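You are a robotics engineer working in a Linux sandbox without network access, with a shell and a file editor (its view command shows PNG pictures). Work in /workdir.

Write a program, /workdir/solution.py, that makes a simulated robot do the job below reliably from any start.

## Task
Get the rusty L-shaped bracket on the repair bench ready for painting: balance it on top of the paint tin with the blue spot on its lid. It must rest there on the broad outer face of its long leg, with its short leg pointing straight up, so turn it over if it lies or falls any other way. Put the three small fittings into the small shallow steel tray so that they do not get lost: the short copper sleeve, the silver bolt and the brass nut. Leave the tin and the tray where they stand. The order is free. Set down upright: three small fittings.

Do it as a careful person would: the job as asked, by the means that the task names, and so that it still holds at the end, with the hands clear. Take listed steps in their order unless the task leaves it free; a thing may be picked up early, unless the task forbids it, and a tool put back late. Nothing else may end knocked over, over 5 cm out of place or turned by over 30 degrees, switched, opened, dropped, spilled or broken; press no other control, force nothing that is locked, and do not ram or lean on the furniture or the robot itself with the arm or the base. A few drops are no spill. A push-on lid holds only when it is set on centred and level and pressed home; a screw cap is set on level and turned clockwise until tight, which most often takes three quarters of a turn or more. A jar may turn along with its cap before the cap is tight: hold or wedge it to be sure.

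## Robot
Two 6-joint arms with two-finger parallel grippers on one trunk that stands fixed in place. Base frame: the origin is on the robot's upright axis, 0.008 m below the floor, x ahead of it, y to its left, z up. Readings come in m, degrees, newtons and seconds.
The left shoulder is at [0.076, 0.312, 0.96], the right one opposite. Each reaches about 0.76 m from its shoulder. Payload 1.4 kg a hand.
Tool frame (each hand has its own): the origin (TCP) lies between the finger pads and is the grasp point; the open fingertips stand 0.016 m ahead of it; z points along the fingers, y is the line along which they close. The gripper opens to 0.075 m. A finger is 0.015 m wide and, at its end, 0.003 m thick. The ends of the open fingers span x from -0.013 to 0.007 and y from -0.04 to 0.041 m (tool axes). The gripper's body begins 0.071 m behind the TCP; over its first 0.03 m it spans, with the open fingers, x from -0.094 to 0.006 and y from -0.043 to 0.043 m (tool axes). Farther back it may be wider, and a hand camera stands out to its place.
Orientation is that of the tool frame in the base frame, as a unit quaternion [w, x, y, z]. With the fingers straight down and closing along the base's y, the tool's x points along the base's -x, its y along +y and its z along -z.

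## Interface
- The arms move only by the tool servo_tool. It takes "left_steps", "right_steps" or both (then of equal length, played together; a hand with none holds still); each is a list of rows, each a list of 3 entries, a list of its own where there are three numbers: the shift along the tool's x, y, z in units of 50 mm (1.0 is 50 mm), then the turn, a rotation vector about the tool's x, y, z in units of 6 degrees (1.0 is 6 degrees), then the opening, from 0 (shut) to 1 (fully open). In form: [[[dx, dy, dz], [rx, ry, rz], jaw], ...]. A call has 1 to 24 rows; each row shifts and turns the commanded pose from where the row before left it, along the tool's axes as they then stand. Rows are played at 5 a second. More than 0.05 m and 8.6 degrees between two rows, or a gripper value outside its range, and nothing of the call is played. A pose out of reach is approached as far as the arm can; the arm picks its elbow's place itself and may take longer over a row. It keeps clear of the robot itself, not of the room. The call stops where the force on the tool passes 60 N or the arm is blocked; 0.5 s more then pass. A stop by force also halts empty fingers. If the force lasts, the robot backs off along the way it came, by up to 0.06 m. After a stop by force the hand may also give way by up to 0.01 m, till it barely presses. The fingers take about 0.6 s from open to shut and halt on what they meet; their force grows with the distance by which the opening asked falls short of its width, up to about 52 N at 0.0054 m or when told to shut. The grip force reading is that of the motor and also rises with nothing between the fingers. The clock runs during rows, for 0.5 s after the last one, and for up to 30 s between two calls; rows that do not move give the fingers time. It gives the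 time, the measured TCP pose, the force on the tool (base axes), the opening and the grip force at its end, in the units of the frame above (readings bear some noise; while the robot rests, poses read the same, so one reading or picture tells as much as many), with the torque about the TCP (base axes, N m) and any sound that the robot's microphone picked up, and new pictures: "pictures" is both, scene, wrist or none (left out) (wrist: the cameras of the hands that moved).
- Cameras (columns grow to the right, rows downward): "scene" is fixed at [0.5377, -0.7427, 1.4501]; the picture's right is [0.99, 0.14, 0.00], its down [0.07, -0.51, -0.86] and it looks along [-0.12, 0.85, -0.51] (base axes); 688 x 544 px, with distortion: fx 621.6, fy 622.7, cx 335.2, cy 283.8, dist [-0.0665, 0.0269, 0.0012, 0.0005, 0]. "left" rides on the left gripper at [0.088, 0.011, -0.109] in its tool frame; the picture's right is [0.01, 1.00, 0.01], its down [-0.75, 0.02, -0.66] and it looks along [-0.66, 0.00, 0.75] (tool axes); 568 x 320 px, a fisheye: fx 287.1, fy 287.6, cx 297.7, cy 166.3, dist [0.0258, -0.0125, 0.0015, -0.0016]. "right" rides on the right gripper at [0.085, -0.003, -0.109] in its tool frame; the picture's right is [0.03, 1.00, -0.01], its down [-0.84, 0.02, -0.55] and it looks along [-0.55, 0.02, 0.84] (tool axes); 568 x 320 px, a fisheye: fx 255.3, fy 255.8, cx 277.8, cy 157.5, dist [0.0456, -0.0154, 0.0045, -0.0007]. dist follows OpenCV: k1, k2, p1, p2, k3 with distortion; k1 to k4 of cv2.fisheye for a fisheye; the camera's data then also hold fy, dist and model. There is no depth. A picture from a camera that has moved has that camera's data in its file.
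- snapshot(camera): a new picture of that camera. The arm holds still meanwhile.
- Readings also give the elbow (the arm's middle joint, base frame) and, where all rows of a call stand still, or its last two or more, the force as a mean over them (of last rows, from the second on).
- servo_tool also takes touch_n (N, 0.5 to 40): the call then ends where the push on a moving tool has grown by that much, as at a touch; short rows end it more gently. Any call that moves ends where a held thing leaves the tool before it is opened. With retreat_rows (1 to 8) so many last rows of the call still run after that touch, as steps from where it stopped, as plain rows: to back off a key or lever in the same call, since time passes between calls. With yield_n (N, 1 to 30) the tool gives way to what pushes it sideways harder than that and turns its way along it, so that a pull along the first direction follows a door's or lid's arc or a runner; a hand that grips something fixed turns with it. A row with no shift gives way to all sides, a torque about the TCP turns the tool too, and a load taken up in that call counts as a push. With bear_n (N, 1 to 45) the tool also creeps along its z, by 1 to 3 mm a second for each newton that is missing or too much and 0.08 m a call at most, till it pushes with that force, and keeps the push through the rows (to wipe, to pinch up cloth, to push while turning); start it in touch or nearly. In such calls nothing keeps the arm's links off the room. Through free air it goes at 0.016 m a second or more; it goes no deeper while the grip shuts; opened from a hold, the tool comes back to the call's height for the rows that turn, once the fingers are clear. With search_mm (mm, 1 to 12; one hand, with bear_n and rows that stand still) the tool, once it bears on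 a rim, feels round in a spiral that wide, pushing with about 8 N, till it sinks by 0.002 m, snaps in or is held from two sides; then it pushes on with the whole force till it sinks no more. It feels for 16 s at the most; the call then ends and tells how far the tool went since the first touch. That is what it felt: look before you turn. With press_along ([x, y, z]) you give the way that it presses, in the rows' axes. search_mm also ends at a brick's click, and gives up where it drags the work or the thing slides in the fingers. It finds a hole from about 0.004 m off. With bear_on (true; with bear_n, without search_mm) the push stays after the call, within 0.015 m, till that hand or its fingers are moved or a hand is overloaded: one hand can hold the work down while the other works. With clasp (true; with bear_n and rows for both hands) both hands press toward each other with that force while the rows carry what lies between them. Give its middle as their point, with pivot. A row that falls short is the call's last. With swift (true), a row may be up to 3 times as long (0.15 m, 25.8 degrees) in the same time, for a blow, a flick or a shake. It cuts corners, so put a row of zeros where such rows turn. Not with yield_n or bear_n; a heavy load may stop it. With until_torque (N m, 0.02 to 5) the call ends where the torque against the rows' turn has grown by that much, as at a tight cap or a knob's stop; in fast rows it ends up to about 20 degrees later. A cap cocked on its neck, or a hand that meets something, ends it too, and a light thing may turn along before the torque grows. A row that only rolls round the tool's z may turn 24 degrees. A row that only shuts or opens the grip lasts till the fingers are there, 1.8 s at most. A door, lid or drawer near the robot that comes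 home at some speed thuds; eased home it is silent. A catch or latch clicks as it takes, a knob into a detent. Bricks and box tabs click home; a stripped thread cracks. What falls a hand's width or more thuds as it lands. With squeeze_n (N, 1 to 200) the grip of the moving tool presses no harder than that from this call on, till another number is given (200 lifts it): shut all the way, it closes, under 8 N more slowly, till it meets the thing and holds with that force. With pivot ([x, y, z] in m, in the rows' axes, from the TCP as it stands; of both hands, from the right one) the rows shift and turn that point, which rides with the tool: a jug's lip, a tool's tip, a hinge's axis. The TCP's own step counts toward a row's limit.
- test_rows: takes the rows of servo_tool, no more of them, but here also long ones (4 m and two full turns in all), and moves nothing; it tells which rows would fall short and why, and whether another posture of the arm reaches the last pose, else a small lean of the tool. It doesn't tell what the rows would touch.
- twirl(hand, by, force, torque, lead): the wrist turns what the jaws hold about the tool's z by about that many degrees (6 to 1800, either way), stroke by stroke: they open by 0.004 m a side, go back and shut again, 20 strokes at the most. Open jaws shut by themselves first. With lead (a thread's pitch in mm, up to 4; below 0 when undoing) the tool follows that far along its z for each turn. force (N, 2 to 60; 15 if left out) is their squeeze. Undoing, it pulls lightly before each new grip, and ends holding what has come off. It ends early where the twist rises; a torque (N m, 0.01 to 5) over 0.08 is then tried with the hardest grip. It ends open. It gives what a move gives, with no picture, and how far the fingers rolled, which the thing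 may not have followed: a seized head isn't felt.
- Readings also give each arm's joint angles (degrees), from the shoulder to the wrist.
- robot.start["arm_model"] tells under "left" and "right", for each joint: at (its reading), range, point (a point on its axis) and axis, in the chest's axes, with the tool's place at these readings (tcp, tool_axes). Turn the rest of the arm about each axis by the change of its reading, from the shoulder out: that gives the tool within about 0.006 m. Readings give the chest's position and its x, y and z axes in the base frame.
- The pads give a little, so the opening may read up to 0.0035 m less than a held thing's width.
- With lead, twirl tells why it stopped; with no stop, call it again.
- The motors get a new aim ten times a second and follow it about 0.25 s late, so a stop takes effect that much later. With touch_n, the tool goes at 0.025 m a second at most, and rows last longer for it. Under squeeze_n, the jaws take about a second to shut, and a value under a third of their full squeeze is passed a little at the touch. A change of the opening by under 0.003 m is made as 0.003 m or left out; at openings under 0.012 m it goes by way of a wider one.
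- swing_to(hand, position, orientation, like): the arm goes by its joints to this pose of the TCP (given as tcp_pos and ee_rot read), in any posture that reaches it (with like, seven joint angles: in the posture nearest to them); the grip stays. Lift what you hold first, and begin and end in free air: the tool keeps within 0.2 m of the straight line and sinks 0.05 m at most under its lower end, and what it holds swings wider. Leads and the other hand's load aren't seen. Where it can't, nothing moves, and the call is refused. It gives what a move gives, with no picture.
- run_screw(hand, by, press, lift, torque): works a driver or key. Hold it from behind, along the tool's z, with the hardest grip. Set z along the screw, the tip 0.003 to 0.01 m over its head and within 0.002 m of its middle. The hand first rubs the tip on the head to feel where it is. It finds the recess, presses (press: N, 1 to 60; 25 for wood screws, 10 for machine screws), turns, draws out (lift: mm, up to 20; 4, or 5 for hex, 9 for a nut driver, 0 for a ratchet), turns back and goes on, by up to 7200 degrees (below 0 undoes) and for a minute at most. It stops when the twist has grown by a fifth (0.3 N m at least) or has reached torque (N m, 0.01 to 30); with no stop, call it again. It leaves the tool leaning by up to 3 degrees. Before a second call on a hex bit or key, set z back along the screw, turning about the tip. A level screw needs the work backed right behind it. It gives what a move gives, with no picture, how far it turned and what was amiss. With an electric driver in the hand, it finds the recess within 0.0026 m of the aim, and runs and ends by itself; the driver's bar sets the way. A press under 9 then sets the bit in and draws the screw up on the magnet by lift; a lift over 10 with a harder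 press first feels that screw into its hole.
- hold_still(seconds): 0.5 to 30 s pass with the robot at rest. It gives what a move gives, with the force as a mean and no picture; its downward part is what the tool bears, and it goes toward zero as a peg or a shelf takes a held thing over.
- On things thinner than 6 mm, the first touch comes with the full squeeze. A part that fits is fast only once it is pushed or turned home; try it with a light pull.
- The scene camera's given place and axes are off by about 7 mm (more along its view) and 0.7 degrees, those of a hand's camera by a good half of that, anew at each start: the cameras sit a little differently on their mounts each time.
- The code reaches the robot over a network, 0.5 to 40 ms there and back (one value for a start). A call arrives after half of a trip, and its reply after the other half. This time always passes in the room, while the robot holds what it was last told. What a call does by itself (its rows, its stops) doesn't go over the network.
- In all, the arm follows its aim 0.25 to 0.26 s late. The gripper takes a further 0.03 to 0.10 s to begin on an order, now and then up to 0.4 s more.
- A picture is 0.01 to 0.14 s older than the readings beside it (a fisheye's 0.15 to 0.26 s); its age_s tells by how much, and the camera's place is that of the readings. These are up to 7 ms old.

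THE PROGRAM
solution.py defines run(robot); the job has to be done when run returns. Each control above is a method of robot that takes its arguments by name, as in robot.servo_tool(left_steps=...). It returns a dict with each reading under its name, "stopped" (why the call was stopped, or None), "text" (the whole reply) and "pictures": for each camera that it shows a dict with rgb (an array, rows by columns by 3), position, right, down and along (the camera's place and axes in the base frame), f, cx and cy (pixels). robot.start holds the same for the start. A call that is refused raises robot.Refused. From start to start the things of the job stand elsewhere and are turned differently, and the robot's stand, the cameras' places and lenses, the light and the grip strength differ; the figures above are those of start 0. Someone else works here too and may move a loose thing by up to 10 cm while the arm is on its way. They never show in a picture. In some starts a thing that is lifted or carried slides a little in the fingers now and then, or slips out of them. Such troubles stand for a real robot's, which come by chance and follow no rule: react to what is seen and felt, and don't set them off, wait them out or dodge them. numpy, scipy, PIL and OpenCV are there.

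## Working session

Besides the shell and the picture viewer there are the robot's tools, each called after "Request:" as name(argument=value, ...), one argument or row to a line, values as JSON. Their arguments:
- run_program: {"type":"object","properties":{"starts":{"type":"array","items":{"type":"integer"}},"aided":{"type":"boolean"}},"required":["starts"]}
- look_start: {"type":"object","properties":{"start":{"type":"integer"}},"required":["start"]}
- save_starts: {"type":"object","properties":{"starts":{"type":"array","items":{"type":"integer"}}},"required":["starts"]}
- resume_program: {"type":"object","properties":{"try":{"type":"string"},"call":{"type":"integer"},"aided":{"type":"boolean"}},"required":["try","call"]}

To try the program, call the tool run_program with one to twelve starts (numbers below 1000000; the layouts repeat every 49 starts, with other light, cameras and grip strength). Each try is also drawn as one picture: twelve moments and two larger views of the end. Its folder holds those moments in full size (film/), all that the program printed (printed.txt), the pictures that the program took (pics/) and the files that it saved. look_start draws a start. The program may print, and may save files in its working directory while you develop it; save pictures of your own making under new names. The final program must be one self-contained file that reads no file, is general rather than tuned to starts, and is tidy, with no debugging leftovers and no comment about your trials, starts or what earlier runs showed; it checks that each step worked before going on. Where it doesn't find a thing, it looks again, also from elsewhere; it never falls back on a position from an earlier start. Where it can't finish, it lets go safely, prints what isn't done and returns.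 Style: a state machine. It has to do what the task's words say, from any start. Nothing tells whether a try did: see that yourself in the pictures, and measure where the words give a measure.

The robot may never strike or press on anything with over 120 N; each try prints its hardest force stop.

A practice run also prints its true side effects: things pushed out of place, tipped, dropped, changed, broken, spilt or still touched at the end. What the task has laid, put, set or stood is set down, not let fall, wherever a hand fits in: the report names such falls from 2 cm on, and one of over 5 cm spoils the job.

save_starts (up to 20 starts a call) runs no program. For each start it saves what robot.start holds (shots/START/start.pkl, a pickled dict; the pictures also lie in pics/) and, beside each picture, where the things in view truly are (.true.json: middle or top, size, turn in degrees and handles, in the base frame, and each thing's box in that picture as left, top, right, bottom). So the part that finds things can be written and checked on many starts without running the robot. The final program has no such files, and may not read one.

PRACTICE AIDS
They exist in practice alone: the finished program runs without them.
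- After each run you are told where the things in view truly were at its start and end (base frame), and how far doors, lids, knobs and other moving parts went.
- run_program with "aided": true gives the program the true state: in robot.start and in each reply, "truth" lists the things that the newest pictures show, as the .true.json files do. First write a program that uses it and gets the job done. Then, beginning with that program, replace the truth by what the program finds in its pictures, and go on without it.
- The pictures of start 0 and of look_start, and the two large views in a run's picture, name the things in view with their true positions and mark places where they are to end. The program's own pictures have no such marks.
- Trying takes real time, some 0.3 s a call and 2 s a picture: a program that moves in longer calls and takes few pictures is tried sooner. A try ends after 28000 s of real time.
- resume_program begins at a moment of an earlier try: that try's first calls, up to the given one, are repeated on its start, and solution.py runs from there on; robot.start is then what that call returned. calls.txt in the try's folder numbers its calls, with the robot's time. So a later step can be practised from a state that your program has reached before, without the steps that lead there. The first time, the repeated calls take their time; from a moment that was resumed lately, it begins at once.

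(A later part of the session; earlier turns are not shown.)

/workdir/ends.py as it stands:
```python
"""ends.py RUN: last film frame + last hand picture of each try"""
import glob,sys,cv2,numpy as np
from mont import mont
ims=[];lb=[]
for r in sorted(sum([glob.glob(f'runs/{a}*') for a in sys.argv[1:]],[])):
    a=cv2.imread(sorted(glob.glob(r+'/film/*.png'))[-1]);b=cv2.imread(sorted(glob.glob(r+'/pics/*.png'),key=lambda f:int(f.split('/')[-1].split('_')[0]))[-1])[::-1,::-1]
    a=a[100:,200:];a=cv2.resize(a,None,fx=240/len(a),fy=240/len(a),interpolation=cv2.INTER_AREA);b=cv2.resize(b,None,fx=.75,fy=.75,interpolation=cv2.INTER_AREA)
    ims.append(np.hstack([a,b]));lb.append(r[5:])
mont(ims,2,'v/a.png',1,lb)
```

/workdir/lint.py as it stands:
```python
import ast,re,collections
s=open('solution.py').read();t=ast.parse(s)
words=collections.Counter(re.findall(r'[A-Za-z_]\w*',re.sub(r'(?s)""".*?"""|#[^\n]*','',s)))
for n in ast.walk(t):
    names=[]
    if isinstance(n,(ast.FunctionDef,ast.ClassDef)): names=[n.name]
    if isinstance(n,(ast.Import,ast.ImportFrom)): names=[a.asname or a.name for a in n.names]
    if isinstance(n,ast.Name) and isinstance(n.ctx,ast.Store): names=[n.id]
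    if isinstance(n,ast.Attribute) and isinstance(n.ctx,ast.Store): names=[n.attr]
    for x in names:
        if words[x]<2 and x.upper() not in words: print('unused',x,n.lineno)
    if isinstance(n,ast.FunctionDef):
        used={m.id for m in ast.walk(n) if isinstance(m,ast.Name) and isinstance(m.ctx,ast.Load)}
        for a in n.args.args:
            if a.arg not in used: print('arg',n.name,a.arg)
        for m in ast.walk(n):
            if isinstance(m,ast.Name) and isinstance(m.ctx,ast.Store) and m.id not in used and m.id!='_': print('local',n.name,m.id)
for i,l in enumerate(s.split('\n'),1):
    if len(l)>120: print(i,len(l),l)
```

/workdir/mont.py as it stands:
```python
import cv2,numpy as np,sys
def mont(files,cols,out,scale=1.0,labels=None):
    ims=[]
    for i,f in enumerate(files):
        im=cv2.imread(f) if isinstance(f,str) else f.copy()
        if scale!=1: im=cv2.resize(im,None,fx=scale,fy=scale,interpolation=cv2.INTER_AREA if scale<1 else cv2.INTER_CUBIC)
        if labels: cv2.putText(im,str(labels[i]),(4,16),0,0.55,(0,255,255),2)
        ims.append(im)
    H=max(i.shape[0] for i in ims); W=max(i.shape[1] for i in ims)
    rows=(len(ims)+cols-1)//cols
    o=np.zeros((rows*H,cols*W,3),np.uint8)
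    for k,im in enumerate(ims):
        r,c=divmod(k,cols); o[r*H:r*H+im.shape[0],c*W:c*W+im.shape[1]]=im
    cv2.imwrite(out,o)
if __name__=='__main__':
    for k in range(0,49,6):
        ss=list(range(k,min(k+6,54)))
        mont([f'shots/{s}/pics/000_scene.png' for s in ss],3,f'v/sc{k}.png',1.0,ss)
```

View /workdir/v/a.png

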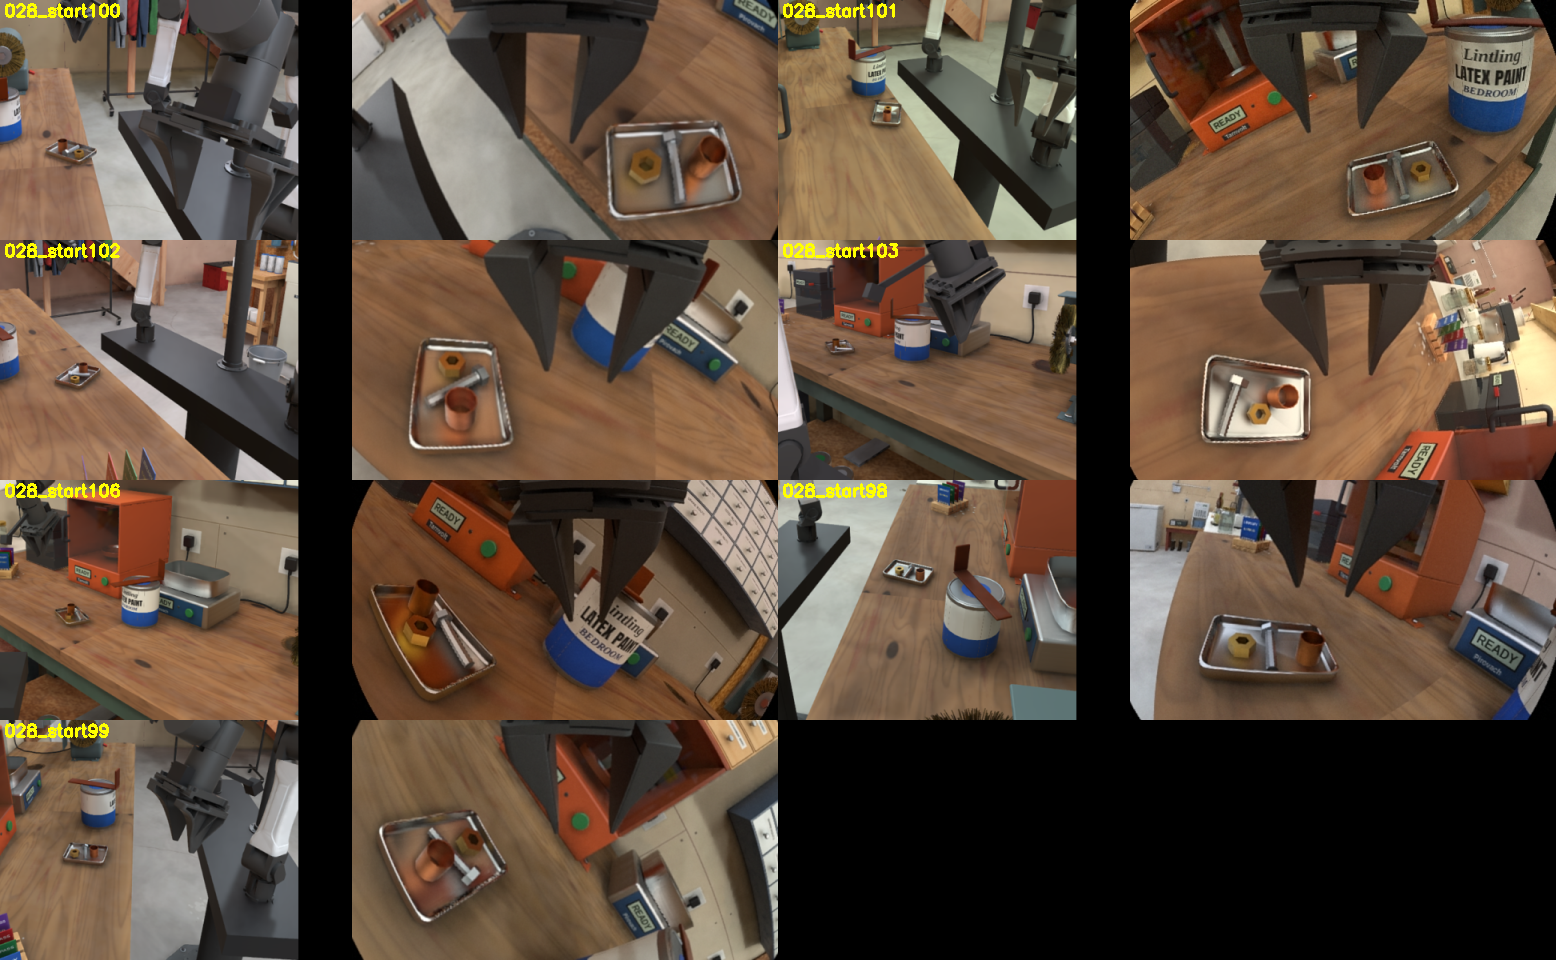

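Request:
run_program(
  starts=[113,130,133,134,138,112,126],
)

```text
start 113: the program ran to its end; ended at 578 s after 281 calls; force stops 0; side effects: none; picture: runs/029_start113/film.png
truly, at the start (base frame, m): rusty bracket middle [0.556, -0.397, 0.937], turned 157.0 degrees; bedroom paint tin middle [0.51, -0.161, 0.968], turned -178.0 degrees; large bolt middle [0.685, -0.155, 0.913], turned 179.0 degrees; drip tray top [0.435, -0.004, 0.911], turned -95.0 degrees; large brass nut middle [0.424, 0.152, 0.912], turned 31.0 degrees; large coupling middle [0.564, 0.119, 0.919], turned 115.0 degrees; expired card middle [0.5, 0.332, 0.96], turned -64.0 degrees; expired card middle [0.522, 0.343, 0.96], turned -64.0 degrees; card stand middle [0.536, 0.349, 0.922], turned -64.0 degrees; expired card middle [0.544, 0.353, 0.96], turned -64.0 degrees; expired card middle [0.572, 0.367, 0.96], turned -64.0 degrees; drip tray middle [0.435, -0.004, 0.914], turned -95.0 degrees; wire wheel switch middle [0.51, -0.879, 0.951], turned to -0.0 degrees (shut 0.0, open 50.0); wire wheel middle [0.601, -0.736, 1.057], turned to 0.0 degrees (shut 0.0, open 360.0)
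truly, at the end (base frame, m): rusty bracket middle [0.5, -0.164, 1.059], turned -165.0 degrees; bedroom paint tin middle [0.51, -0.161, 0.968], turned -178.0 degrees; large bolt middle [0.434, -0.03, 0.917], turned 160.0 degrees; drip tray top [0.435, -0.004, 0.911], turned -96.0 degrees; large brass nut middle [0.42, -0.004, 0.915], turned 24.0 degrees; large coupling middle [0.446, 0.013, 0.923], turned 141.0 degrees; expired card middle [0.5, 0.332, 0.96], turned -64.0 degrees; expired card middle [0.522, 0.343, 0.96], turned -64.0 degrees; expired card middle [0.544, 0.353, 0.96], turned -64.0 degrees; card stand middle [0.536, 0.349, 0.922], turned -64.0 degrees; expired card middle [0.572, 0.367, 0.96], turned -64.0 degrees; wire wheel middle [0.601, -0.736, 1.057], turned to 0.0 degrees (shut 0.0, open 360.0); empty jar middle [0.531, 0.801, 0.951], turned -91.0 degrees
truly, parts that move: wire wheel switch turns from 0 (shut) to 50 (open) degrees: -0 at the start, -0 to -0 on the way, -0 at the end; wire wheel turns from 0 (shut) to 360 (open) degrees: 0 at the start, 0 to 0 on the way, 0 at the end; shredder switch turns from 0 (shut) to 50 (open) degrees: 0 at the start, 0 to 0 on the way, 0 at the end; paint shaker door turns from 0 (shut) to 110 (open) degrees: 0 at the start, 0 to 0 on the way, 0 at the end; ultrasonic cleaner start button slides from 0 (shut) to 4 (open) mm: -0 at the start, -0 to -0 on the way, -0 at the end; paint shaker start button slides from 0 (shut) to 4 (open) mm: -0 at the start, -0 to -0 on the way, -0 at the end; paint shaker clamp slides from 0 (shut) to 36 (open) mm: 0 at the start, 0 to 0 on the way, 0 at the end; paint shaker cradle turns from -12 (shut) to 12 (open) degrees: 0 at the start, 0 to 0 on the way, 0 at the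 end
Done: the bracket rests on the tin and the fittings are in the tray.

start 130: the program ran to its end; ended at 764 s after 383 calls; force stops 0; side effects: none; picture: runs/029_start130/film.png
truly, at the start (base frame, m): rusty bracket middle [0.707, -0.227, 0.926], turned 141.0 degrees; bedroom paint tin middle [0.623, -0.006, 0.957], turned 153.0 degrees; large bolt middle [0.748, 0.239, 0.902], turned 31.0 degrees; drip tray top [0.505, 0.269, 0.9], turned -2.0 degrees; large brass nut middle [0.721, 0.309, 0.901], turned 149.0 degrees; large coupling middle [0.749, 0.404, 0.908], turned 45.0 degrees; drip tray middle [0.505, 0.269, 0.903], turned -2.0 degrees; wire wheel switch middle [0.649, -0.437, 0.94], turned to -0.0 degrees (shut 0.0, open 50.0); wire wheel middle [0.723, -0.285, 1.046], turned to 0.0 degrees (shut 0.0, open 360.0)
truly, at the end (base frame, m): rusty bracket middle [0.62, 0.009, 1.048], turned 96.0 degrees; bedroom paint tin middle [0.623, -0.005, 0.957], turned 153.0 degrees; large bolt middle [0.498, 0.274, 0.906], turned 27.0 degrees; drip tray top [0.505, 0.269, 0.9], turned -2.0 degrees; large brass nut middle [0.511, 0.25, 0.904], turned 112.0 degrees; large coupling middle [0.538, 0.277, 0.912], turned 79.0 degrees; drip tray middle [0.505, 0.269, 0.903], turned -2.0 degrees; wire wheel switch middle [0.649, -0.437, 0.94], turned to -0.0 degrees (shut 0.0, open 50.0)
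truly, parts that move: wire wheel switch turns from 0 (shut) to 50 (open) degrees: -0 at the start, -0 to -0 on the way, -0 at the end; wire wheel turns from 0 (shut) to 360 (open) degrees: 0 at the start, 0 to 0 on the way, 0 at the end; paint shaker door turns from 0 (shut) to 110 (open) degrees: 0 at the start, 0 to 0 on the way, 0 at the end; paint shaker start button slides from 0 (shut) to 4 (open) mm: -0 at the start, -0 to -0 on the way, -0 at the end; shredder switch turns from 0 (shut) to 50 (open) degrees: 0 at the start, 0 to 0 on the way, 0 at the end; ultrasonic cleaner start button slides from 0 (shut) to 4 (open) mm: -0 at the start, -0 to -0 on the way, -0 at the end; paint shaker clamp slides from 0 (shut) to 36 (open) mm: 0 at the start, 0 to 0 on the way, 0 at the end; paint shaker cradle turns from -12 (shut) to 12 (open) degrees: 0 at the start, 0 to 0 on the way, 0 at the end
Done: the bracket rests on the tin and the fittings are in the tray.

start 133: the program ran to its end; ended at 632 s after 307 calls; force stops 0; side effects: none; picture: runs/029_start133/film.png
truly, at the start (base frame, m): rusty bracket middle [0.502, -0.37, 0.934], turned -122.0 degrees; bedroom paint tin middle [0.576, -0.091, 0.965], turned -127.0 degrees; large bolt middle [0.718, 0.094, 0.91], turned -18.0 degrees; drip tray top [0.416, 0.028, 0.908], turned -141.0 degrees; large brass nut middle [0.491, 0.221, 0.909], turned -138.0 degrees; large coupling middle [0.565, 0.241, 0.916], turned -5.0 degrees; wire wheel switch middle [0.48, -0.634, 0.949], turned to -0.0 degrees (shut 0.0, open 50.0); drip tray middle [0.416, 0.028, 0.911], turned -141.0 degrees; expired card middle [0.433, 0.599, 0.957], turned -102.0 degrees; wire wheel middle [0.572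, -0.492, 1.054], turned to 0.0 degrees (shut 0.0, open 360.0); expired card middle [0.457, 0.594, 0.957], turned -102.0 degrees; expired card middle [0.481, 0.589, 0.957], turned -102.0 degrees; card stand middle [0.472, 0.591, 0.919], turned -102.0 degrees; expired card middle [0.511, 0.583, 0.957], turned -102.0 degrees; paint shaker door middle [0.701, 0.263, 1.109], turned to 0.0 degrees (shut 0.0, open 110.0); paint shaker start button middle [0.7, 0.189, 0.954], slid to -0.0 (shut 0.0, open 0.004)
truly, at the end (base frame, m): rusty bracket middle [0.588, -0.097, 1.056], turned -30.0 degrees; bedroom paint tin middle [0.576, -0.091, 0.965], turned -127.0 degrees; large bolt middle [0.397, 0.008, 0.914], turned -50.0 degrees; drip tray top [0.415, 0.027, 0.908], turned -141.0 degrees; large brass nut middle [0.405, 0.038, 0.913], turned 160.0 degrees; large coupling middle [0.44, 0.031, 0.92], turned -30.0 degrees; expired card middle [0.433, 0.599, 0.957], turned -102.0 degrees; expired card middle [0.457, 0.594, 0.957], turned -102.0 degrees; expired card middle [0.481, 0.589, 0.957], turned -102.0 degrees; wire wheel middle [0.572, -0.492, 1.054], turned to 0.0 degrees (shut 0.0, open 360.0); card stand middle [0.472, 0.591, 0.919], turned -102.0 degrees; expired card middle [0.511, 0.583, 0.957], turned -102.0 degrees; wire wheel switch middle [0.48, -0.634, 0.949], turned to -0.0 degrees (shut 0.0, open 50.0)
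truly, parts that move: wire wheel switch turns from 0 (shut) to 50 (open) degrees: -0 at the start, -0 to -0 on the way, -0 at the end; wire wheel turns from 0 (shut) to 360 (open) degrees: 0 at the start, 0 to 0 on the way, 0 at the end; paint shaker door turns from 0 (shut) to 110 (open) degrees: 0 at the start, 0 to 0 on the way, 0 at the end; paint shaker start button slides from 0 (shut) to 4 (open) mm: -0 at the start, -0 to -0 on the way, -0 at the end; shredder switch turns from 0 (shut) to 50 (open) degrees: 0 at the start, 0 to 0 on the way, 0 at the end; ultrasonic cleaner start button slides from 0 (shut) to 4 (open) mm: -0 at the start, -0 to -0 on the way, -0 at the end; paint shaker clamp slides from 0 (shut) to 36 (open) mm: 0 at the start, 0 to 0 on the way, 0 at the end; paint shaker cradle turns from -12 (shut) to 12 (open) degrees: 0 at the start, 0 to 0 on the way, 0 at the end
Done: the bracket rests on the tin and the fittings are in the tray.

start 134: the program ran to its end; ended at 982 s after 470 calls; force stops 0; side effects: none; picture: runs/029_start134/film.png
truly, at the start (base frame, m): rusty bracket middle [0.647, -0.313, 0.924], turned -176.0 degrees; bedroom paint tin middle [0.584, -0.043, 0.955], turned -6.0 degrees; large bolt middle [0.707, 0.081, 0.9], turned 66.0 degrees; drip tray top [0.466, 0.053, 0.898], turned 108.0 degrees; large brass nut middle [0.482, 0.268, 0.899], turned 89.0 degrees; large coupling middle [0.577, 0.092, 0.905], turned 18.0 degrees; card stand middle [0.49, 0.47, 0.909], turned -137.0 degrees; expired card middle [0.48, 0.482, 0.947], turned -137.0 degrees; expired card middle [0.497, 0.464, 0.947], turned -137.0 degrees; expired card middle [0.463, 0.499, 0.947], turned -137.0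 degrees; expired card middle [0.518, 0.441, 0.947], turned -137.0 degrees; drip tray middle [0.466, 0.053, 0.9], turned 108.0 degrees
truly, at the end (base frame, m): rusty bracket middle [0.584, -0.028, 1.046], turned 102.0 degrees; bedroom paint tin middle [0.584, -0.043, 0.955], turned -6.0 degrees; large bolt middle [0.465, 0.059, 0.903], turned 77.0 degrees; drip tray top [0.469, 0.053, 0.898], turned 108.0 degrees; large brass nut middle [0.484, 0.054, 0.903], turned 108.0 degrees; large coupling middle [0.476, 0.019, 0.909], turned -12.0 degrees; expired card middle [0.463, 0.499, 0.947], turned -137.0 degrees; expired card middle [0.48, 0.482, 0.947], turned -137.0 degrees; expired card middle [0.497, 0.464, 0.947], turned -137.0 degrees; expired card middle [0.518, 0.441, 0.947], turned -137.0 degrees; card stand middle [0.49, 0.47, 0.909], turned -137.0 degrees; shredder switch middle [0.733, 0.432, 1.052], turned to 0.0 degrees (shut 0.0, open 50.0); wire wheel middle [0.706, -0.631, 1.044], turned to 0.0 degrees (shut 0.0, open 360.0)
truly, parts that move: shredder switch turns from 0 (shut) to 50 (open) degrees: 0 at the start, 0 to 0 on the way, 0 at the end; paint shaker door turns from 0 (shut) to 110 (open) degrees: 0 at the start, 0 to 0 on the way, 0 at the end; wire wheel turns from 0 (shut) to 360 (open) degrees: 0 at the start, 0 to 0 on the way, 0 at the end; paint shaker start button slides from 0 (shut) to 4 (open) mm: -0 at the start, -0 to -0 on the way, -0 at the end; paint shaker clamp slides from 0 (shut) to 36 (open) mm: 0 at the start, 0 to 0 on the way, 0 at the end; ultrasonic cleaner start button slides from 0 (shut) to 4 (open) mm: -0 at the start, -0 to -0 on the way, -0 at the end; sunflower seed drawer slides from 0 (shut) to 120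 (open) mm: 0 at the start, 0 to 0 on the way, 0 at the end; onion seed drawer slides from 0 (shut) to 120 (open) mm: 0 at the start, 0 to 0 on the way, 0 at the end
GRIP: the fingers did not meet the silver bolt as they should
GRIP: the fingers did not meet the silver bolt as they should
Done: the bracket rests on the tin and the fittings are in the tray.

start 138: the program ran to its end; ended at 785 s after 394 calls; force stops 0; side effects: none; picture: runs/029_start138/film.png
truly, at the start (base frame, m): rusty bracket middle [0.644, -0.174, 0.939], turned -5.0 degrees; bedroom paint tin middle [0.738, -0.041, 0.97], turned 68.0 degrees; large bolt middle [0.771, 0.131, 0.915], turned 118.0 degrees; drip tray top [0.535, 0.196, 0.913], turned -94.0 degrees; large brass nut middle [0.517, 0.326, 0.914], turned -146.0 degrees; large coupling middle [0.796, 0.197, 0.921], turned 74.0 degrees; drip tray middle [0.535, 0.196, 0.916], turned -94.0 degrees; wire wheel switch middle [0.556, -0.624, 0.954], turned to -0.0 degrees (shut 0.0, open 50.0); wire wheel middle [0.654, -0.487, 1.059], turned to 0.0 degrees (shut 0.0, open 360.0); paint shaker start button middle [0.812, 0.188, 0.959], slid to -0.0 (shut 0.0, open 0.004); card stand middle [0.613, 0.68, 0.924], turned -124.0 degrees; expired card middle [0.646, 0.658, 0.962], turned -124.0 degrees; expired card middle [0.621, 0.675, 0.962], turned -124.0 degrees; expired card middle [0.6, 0.689, 0.962], turned -124.0 degrees; expired card middle [0.58, 0.703, 0.962], turned -124.0 degrees
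truly, at the end (base frame, m): rusty bracket middle [0.744, -0.04, 1.061], turned 37.0 degrees; bedroom paint tin middle [0.738, -0.041, 0.97], turned 68.0 degrees; large bolt middle [0.535, 0.171, 0.919], turned 175.0 degrees; drip tray top [0.536, 0.195, 0.913], turned -94.0 degrees; large brass nut middle [0.552, 0.192, 0.917], turned -153.0 degrees; large coupling middle [0.533, 0.209, 0.924], turned 80.0 degrees; wire wheel switch middle [0.556, -0.624, 0.954], turned to -0.0 degrees (shut 0.0, open 50.0); wire wheel middle [0.654, -0.487, 1.059], turned to 0.0 degrees (shut 0.0, open 360.0); expired card middle [0.58, 0.703, 0.962], turned -124.0 degrees; drip tray middle [0.536, 0.195, 0.916], turned -94.0 degrees; expired card middle [0.6, 0.689, 0.962], turned -124.0 degrees; expired card middle [0.621, 0.675, 0.962], turned -124.0 degrees; card stand middle [0.613, 0.68, 0.924], turned -124.0 degrees; expired card middle [0.646, 0.658, 0.962], turned -124.0 degrees
truly, parts that move: wire wheel switch turns from 0 (shut) to 50 (open) degrees: -0 at the start, -0 to -0 on the way, -0 at the end; wire wheel turns from 0 (shut) to 360 (open) degrees: 0 at the start, 0 to 0 on the way, 0 at the end; paint shaker start button slides from 0 (shut) to 4 (open) mm: -0 at the start, -0 to -0 on the way, -0 at the end; paint shaker door turns from 0 (shut) to 110 (open) degrees: 0 at the start, 0 to 0 on the way, 0 at the end; shredder switch turns from 0 (shut) to 50 (open) degrees: 0 at the start, 0 to 0 on the way, 0 at the end; paint shaker clamp slides from 0 (shut) to 36 (open) mm: 0 at the start, 0 to 0 on the way, 0 at the end; ultrasonic cleaner start button slides from 0 (shut) to 4 (open) mm: -0 at the start, -0 to -0 on the way, -0 at the end; paint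 shaker cradle turns from -12 (shut) to 12 (open) degrees: 0 at the start, 0 to 0 on the way, 0 at the end
Done: the bracket rests on the tin and the fittings are in the tray.

start 112: the program ran to its end; ended at 704 s after 337 calls; force stops 0; side effects: none; picture: runs/029_start112/film.png
truly, at the start (base frame, m): rusty bracket middle [0.617, -0.153, 0.93], turned 51.0 degrees; bedroom paint tin middle [0.478, -0.011, 0.961], turned -115.0 degrees; large bolt middle [0.575, 0.076, 0.906], turned -112.0 degrees; drip tray top [0.476, 0.237, 0.904], turned 69.0 degrees; large brass nut middle [0.586, 0.303, 0.905], turned -113.0 degrees; large coupling middle [0.724, 0.198, 0.913], turned -143.0 degrees; drip tray middle [0.476, 0.237, 0.907], turned 69.0 degrees; expired card middle [0.561, 0.519, 0.953], turned -127.0 degrees; card stand middle [0.593, 0.495, 0.915], turned -127.0 degrees; expired card middle [0.581, 0.504, 0.953], turned -127.0 degrees; expired card middle [0.601, 0.49, 0.953], turned -127.0 degrees; expired card middle [0.625, 0.471, 0.953], turned -127.0 degrees; ultrasonic cleaner start button middle [0.718, -0.296, 0.94], slid to -0.0 (shut 0.0, open 0.004)
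truly, at the end (base frame, m): rusty bracket middle [0.478, 0.004, 1.052], turned 102.0 degrees; bedroom paint tin middle [0.478, -0.011, 0.961], turned -115.0 degrees; large bolt middle [0.473, 0.217, 0.91], turned -21.0 degrees; drip tray top [0.476, 0.237, 0.904], turned 69.0 degrees; large brass nut middle [0.49, 0.231, 0.909], turned -111.0 degrees; large coupling middle [0.477, 0.265, 0.916], turned -130.0 degrees; expired card middle [0.561, 0.519, 0.953], turned -127.0 degrees; expired card middle [0.581, 0.504, 0.953], turned -127.0 degrees; expired card middle [0.601, 0.49, 0.953], turned -127.0 degrees; wire wheel middle [0.583, -0.644, 1.05], turned to 0.0 degrees (shut 0.0, open 360.0); drip tray middle [0.476, 0.237, 0.907], turned 69.0 degrees; card stand middle [0.593, 0.495, 0.915], turned -127.0 degrees; expired card middle [0.625, 0.471, 0.953], turned -127.0 degrees; wire wheel switch middle [0.488, -0.784, 0.945], turned to -0.0 degrees (shut 0.0, open 50.0)
truly, parts that move: ultrasonic cleaner start button slides from 0 (shut) to 4 (open) mm: -0 at the start, -0 to -0 on the way, -0 at the end; wire wheel turns from 0 (shut) to 360 (open) degrees: 0 at the start, 0 to 0 on the way, 0 at the end; paint shaker door turns from 0 (shut) to 110 (open) degrees: 0 at the start, 0 to 0 on the way, 0 at the end; shredder switch turns from 0 (shut) to 50 (open) degrees: 0 at the start, 0 to 0 on the way, 0 at the end; wire wheel switch turns from 0 (shut) to 50 (open) degrees: -0 at the start, -0 to -0 on the way, -0 at the end; paint shaker start button slides from 0 (shut) to 4 (open) mm: -0 at the start, -0 to -0 on the way, -0 at the end; paint shaker clamp slides from 0 (shut) to 36 (open) mm: 0 at the start, 0 to 0 on the way, 0 at the end; paint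 shaker cradle turns from -12 (shut) to 12 (open) degrees: 0 at the start, 0 to 0 on the way, 0 at the end
Done: the bracket rests on the tin and the fittings are in the tray.

start 126: the program ran to its end; ended at 712 s after 341 calls; force stops 0; side effects: none; picture: runs/029_start126/film.png
truly, at the start (base frame, m): rusty bracket middle [0.668, -0.374, 0.937], turned -101.0 degrees; bedroom paint tin middle [0.637, -0.131, 0.968], turned 8.0 degrees; large bolt middle [0.729, -0.037, 0.913], turned 26.0 degrees; drip tray top [0.502, 0.096, 0.91], turned 84.0 degrees; large brass nut middle [0.519, 0.27, 0.911], turned -125.0 degrees; large coupling middle [0.588, 0.116, 0.918], turned -155.0 degrees; expired card middle [0.534, 0.452, 0.96], turned -100.0 degrees; drip tray middle [0.502, 0.096, 0.913], turned 84.0 degrees; expired card middle [0.559, 0.448, 0.96], turned -100.0 degrees; card stand middle [0.574, 0.445, 0.922], turned -100.0 degrees; expired card middle [0.583, 0.443, 0.96], turned -100.0 degrees; expired card middle [0.613, 0.438, 0.96], turned -100.0 degrees; wire wheel switch middle [0.652, -0.769, 0.951], turned to -0.0 degrees (shut 0.0, open 50.0); wire wheel middle [0.732, -0.62, 1.057], turned to 0.0 degrees (shut 0.0, open 360.0)
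truly, at the end (base frame, m): rusty bracket middle [0.651, -0.138, 1.059], turned -39.0 degrees; bedroom paint tin middle [0.637, -0.131, 0.968], turned 8.0 degrees; large bolt middle [0.503, 0.121, 0.916], turned -9.0 degrees; drip tray top [0.502, 0.096, 0.91], turned 84.0 degrees; large brass nut middle [0.486, 0.097, 0.915], turned -155.0 degrees; large coupling middle [0.512, 0.072, 0.922], turned -168.0 degrees; expired card middle [0.534, 0.452, 0.96], turned -100.0 degrees; expired card middle [0.559, 0.448, 0.96], turned -100.0 degrees; expired card middle [0.583, 0.443, 0.96], turned -100.0 degrees; card stand middle [0.574, 0.445, 0.922], turned -100.0 degrees; expired card middle [0.613, 0.438, 0.96], turned -100.0 degrees
truly, parts that move: wire wheel switch turns from 0 (shut) to 50 (open) degrees: -0 at the start, -0 to -0 on the way, -0 at the end; wire wheel turns from 0 (shut) to 360 (open) degrees: 0 at the start, 0 to 0 on the way, 0 at the end; shredder switch turns from 0 (shut) to 50 (open) degrees: 0 at the start, 0 to 0 on the way, 0 at the end; paint shaker door turns from 0 (shut) to 110 (open) degrees: 0 at the start, 0 to 0 on the way, 0 at the end; paint shaker start button slides from 0 (shut) to 4 (open) mm: -0 at the start, -0 to -0 on the way, -0 at the end; paint shaker clamp slides from 0 (shut) to 36 (open) mm: 0 at the start, 0 to 0 on the way, 0 at the end; ultrasonic cleaner start button slides from 0 (shut) to 4 (open) mm: -0 at the start, -0 to -0 on the way, -0 at the end; paint shaker cradle turns from -12 (shut) to 12 (open) degrees: 0 at the start, 0 to 0 on the way, 0 at the end
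Done: the bracket rests on the tin and the fittings are in the tray.
```

```bash
cd /workdir && cmp solution.py bak/final_028.py && echo same && python ends.py 029 && ls v/a.png && wc -l solution.py && python lint.py
```

```text
same
v/a.png
2301 solution.py
```

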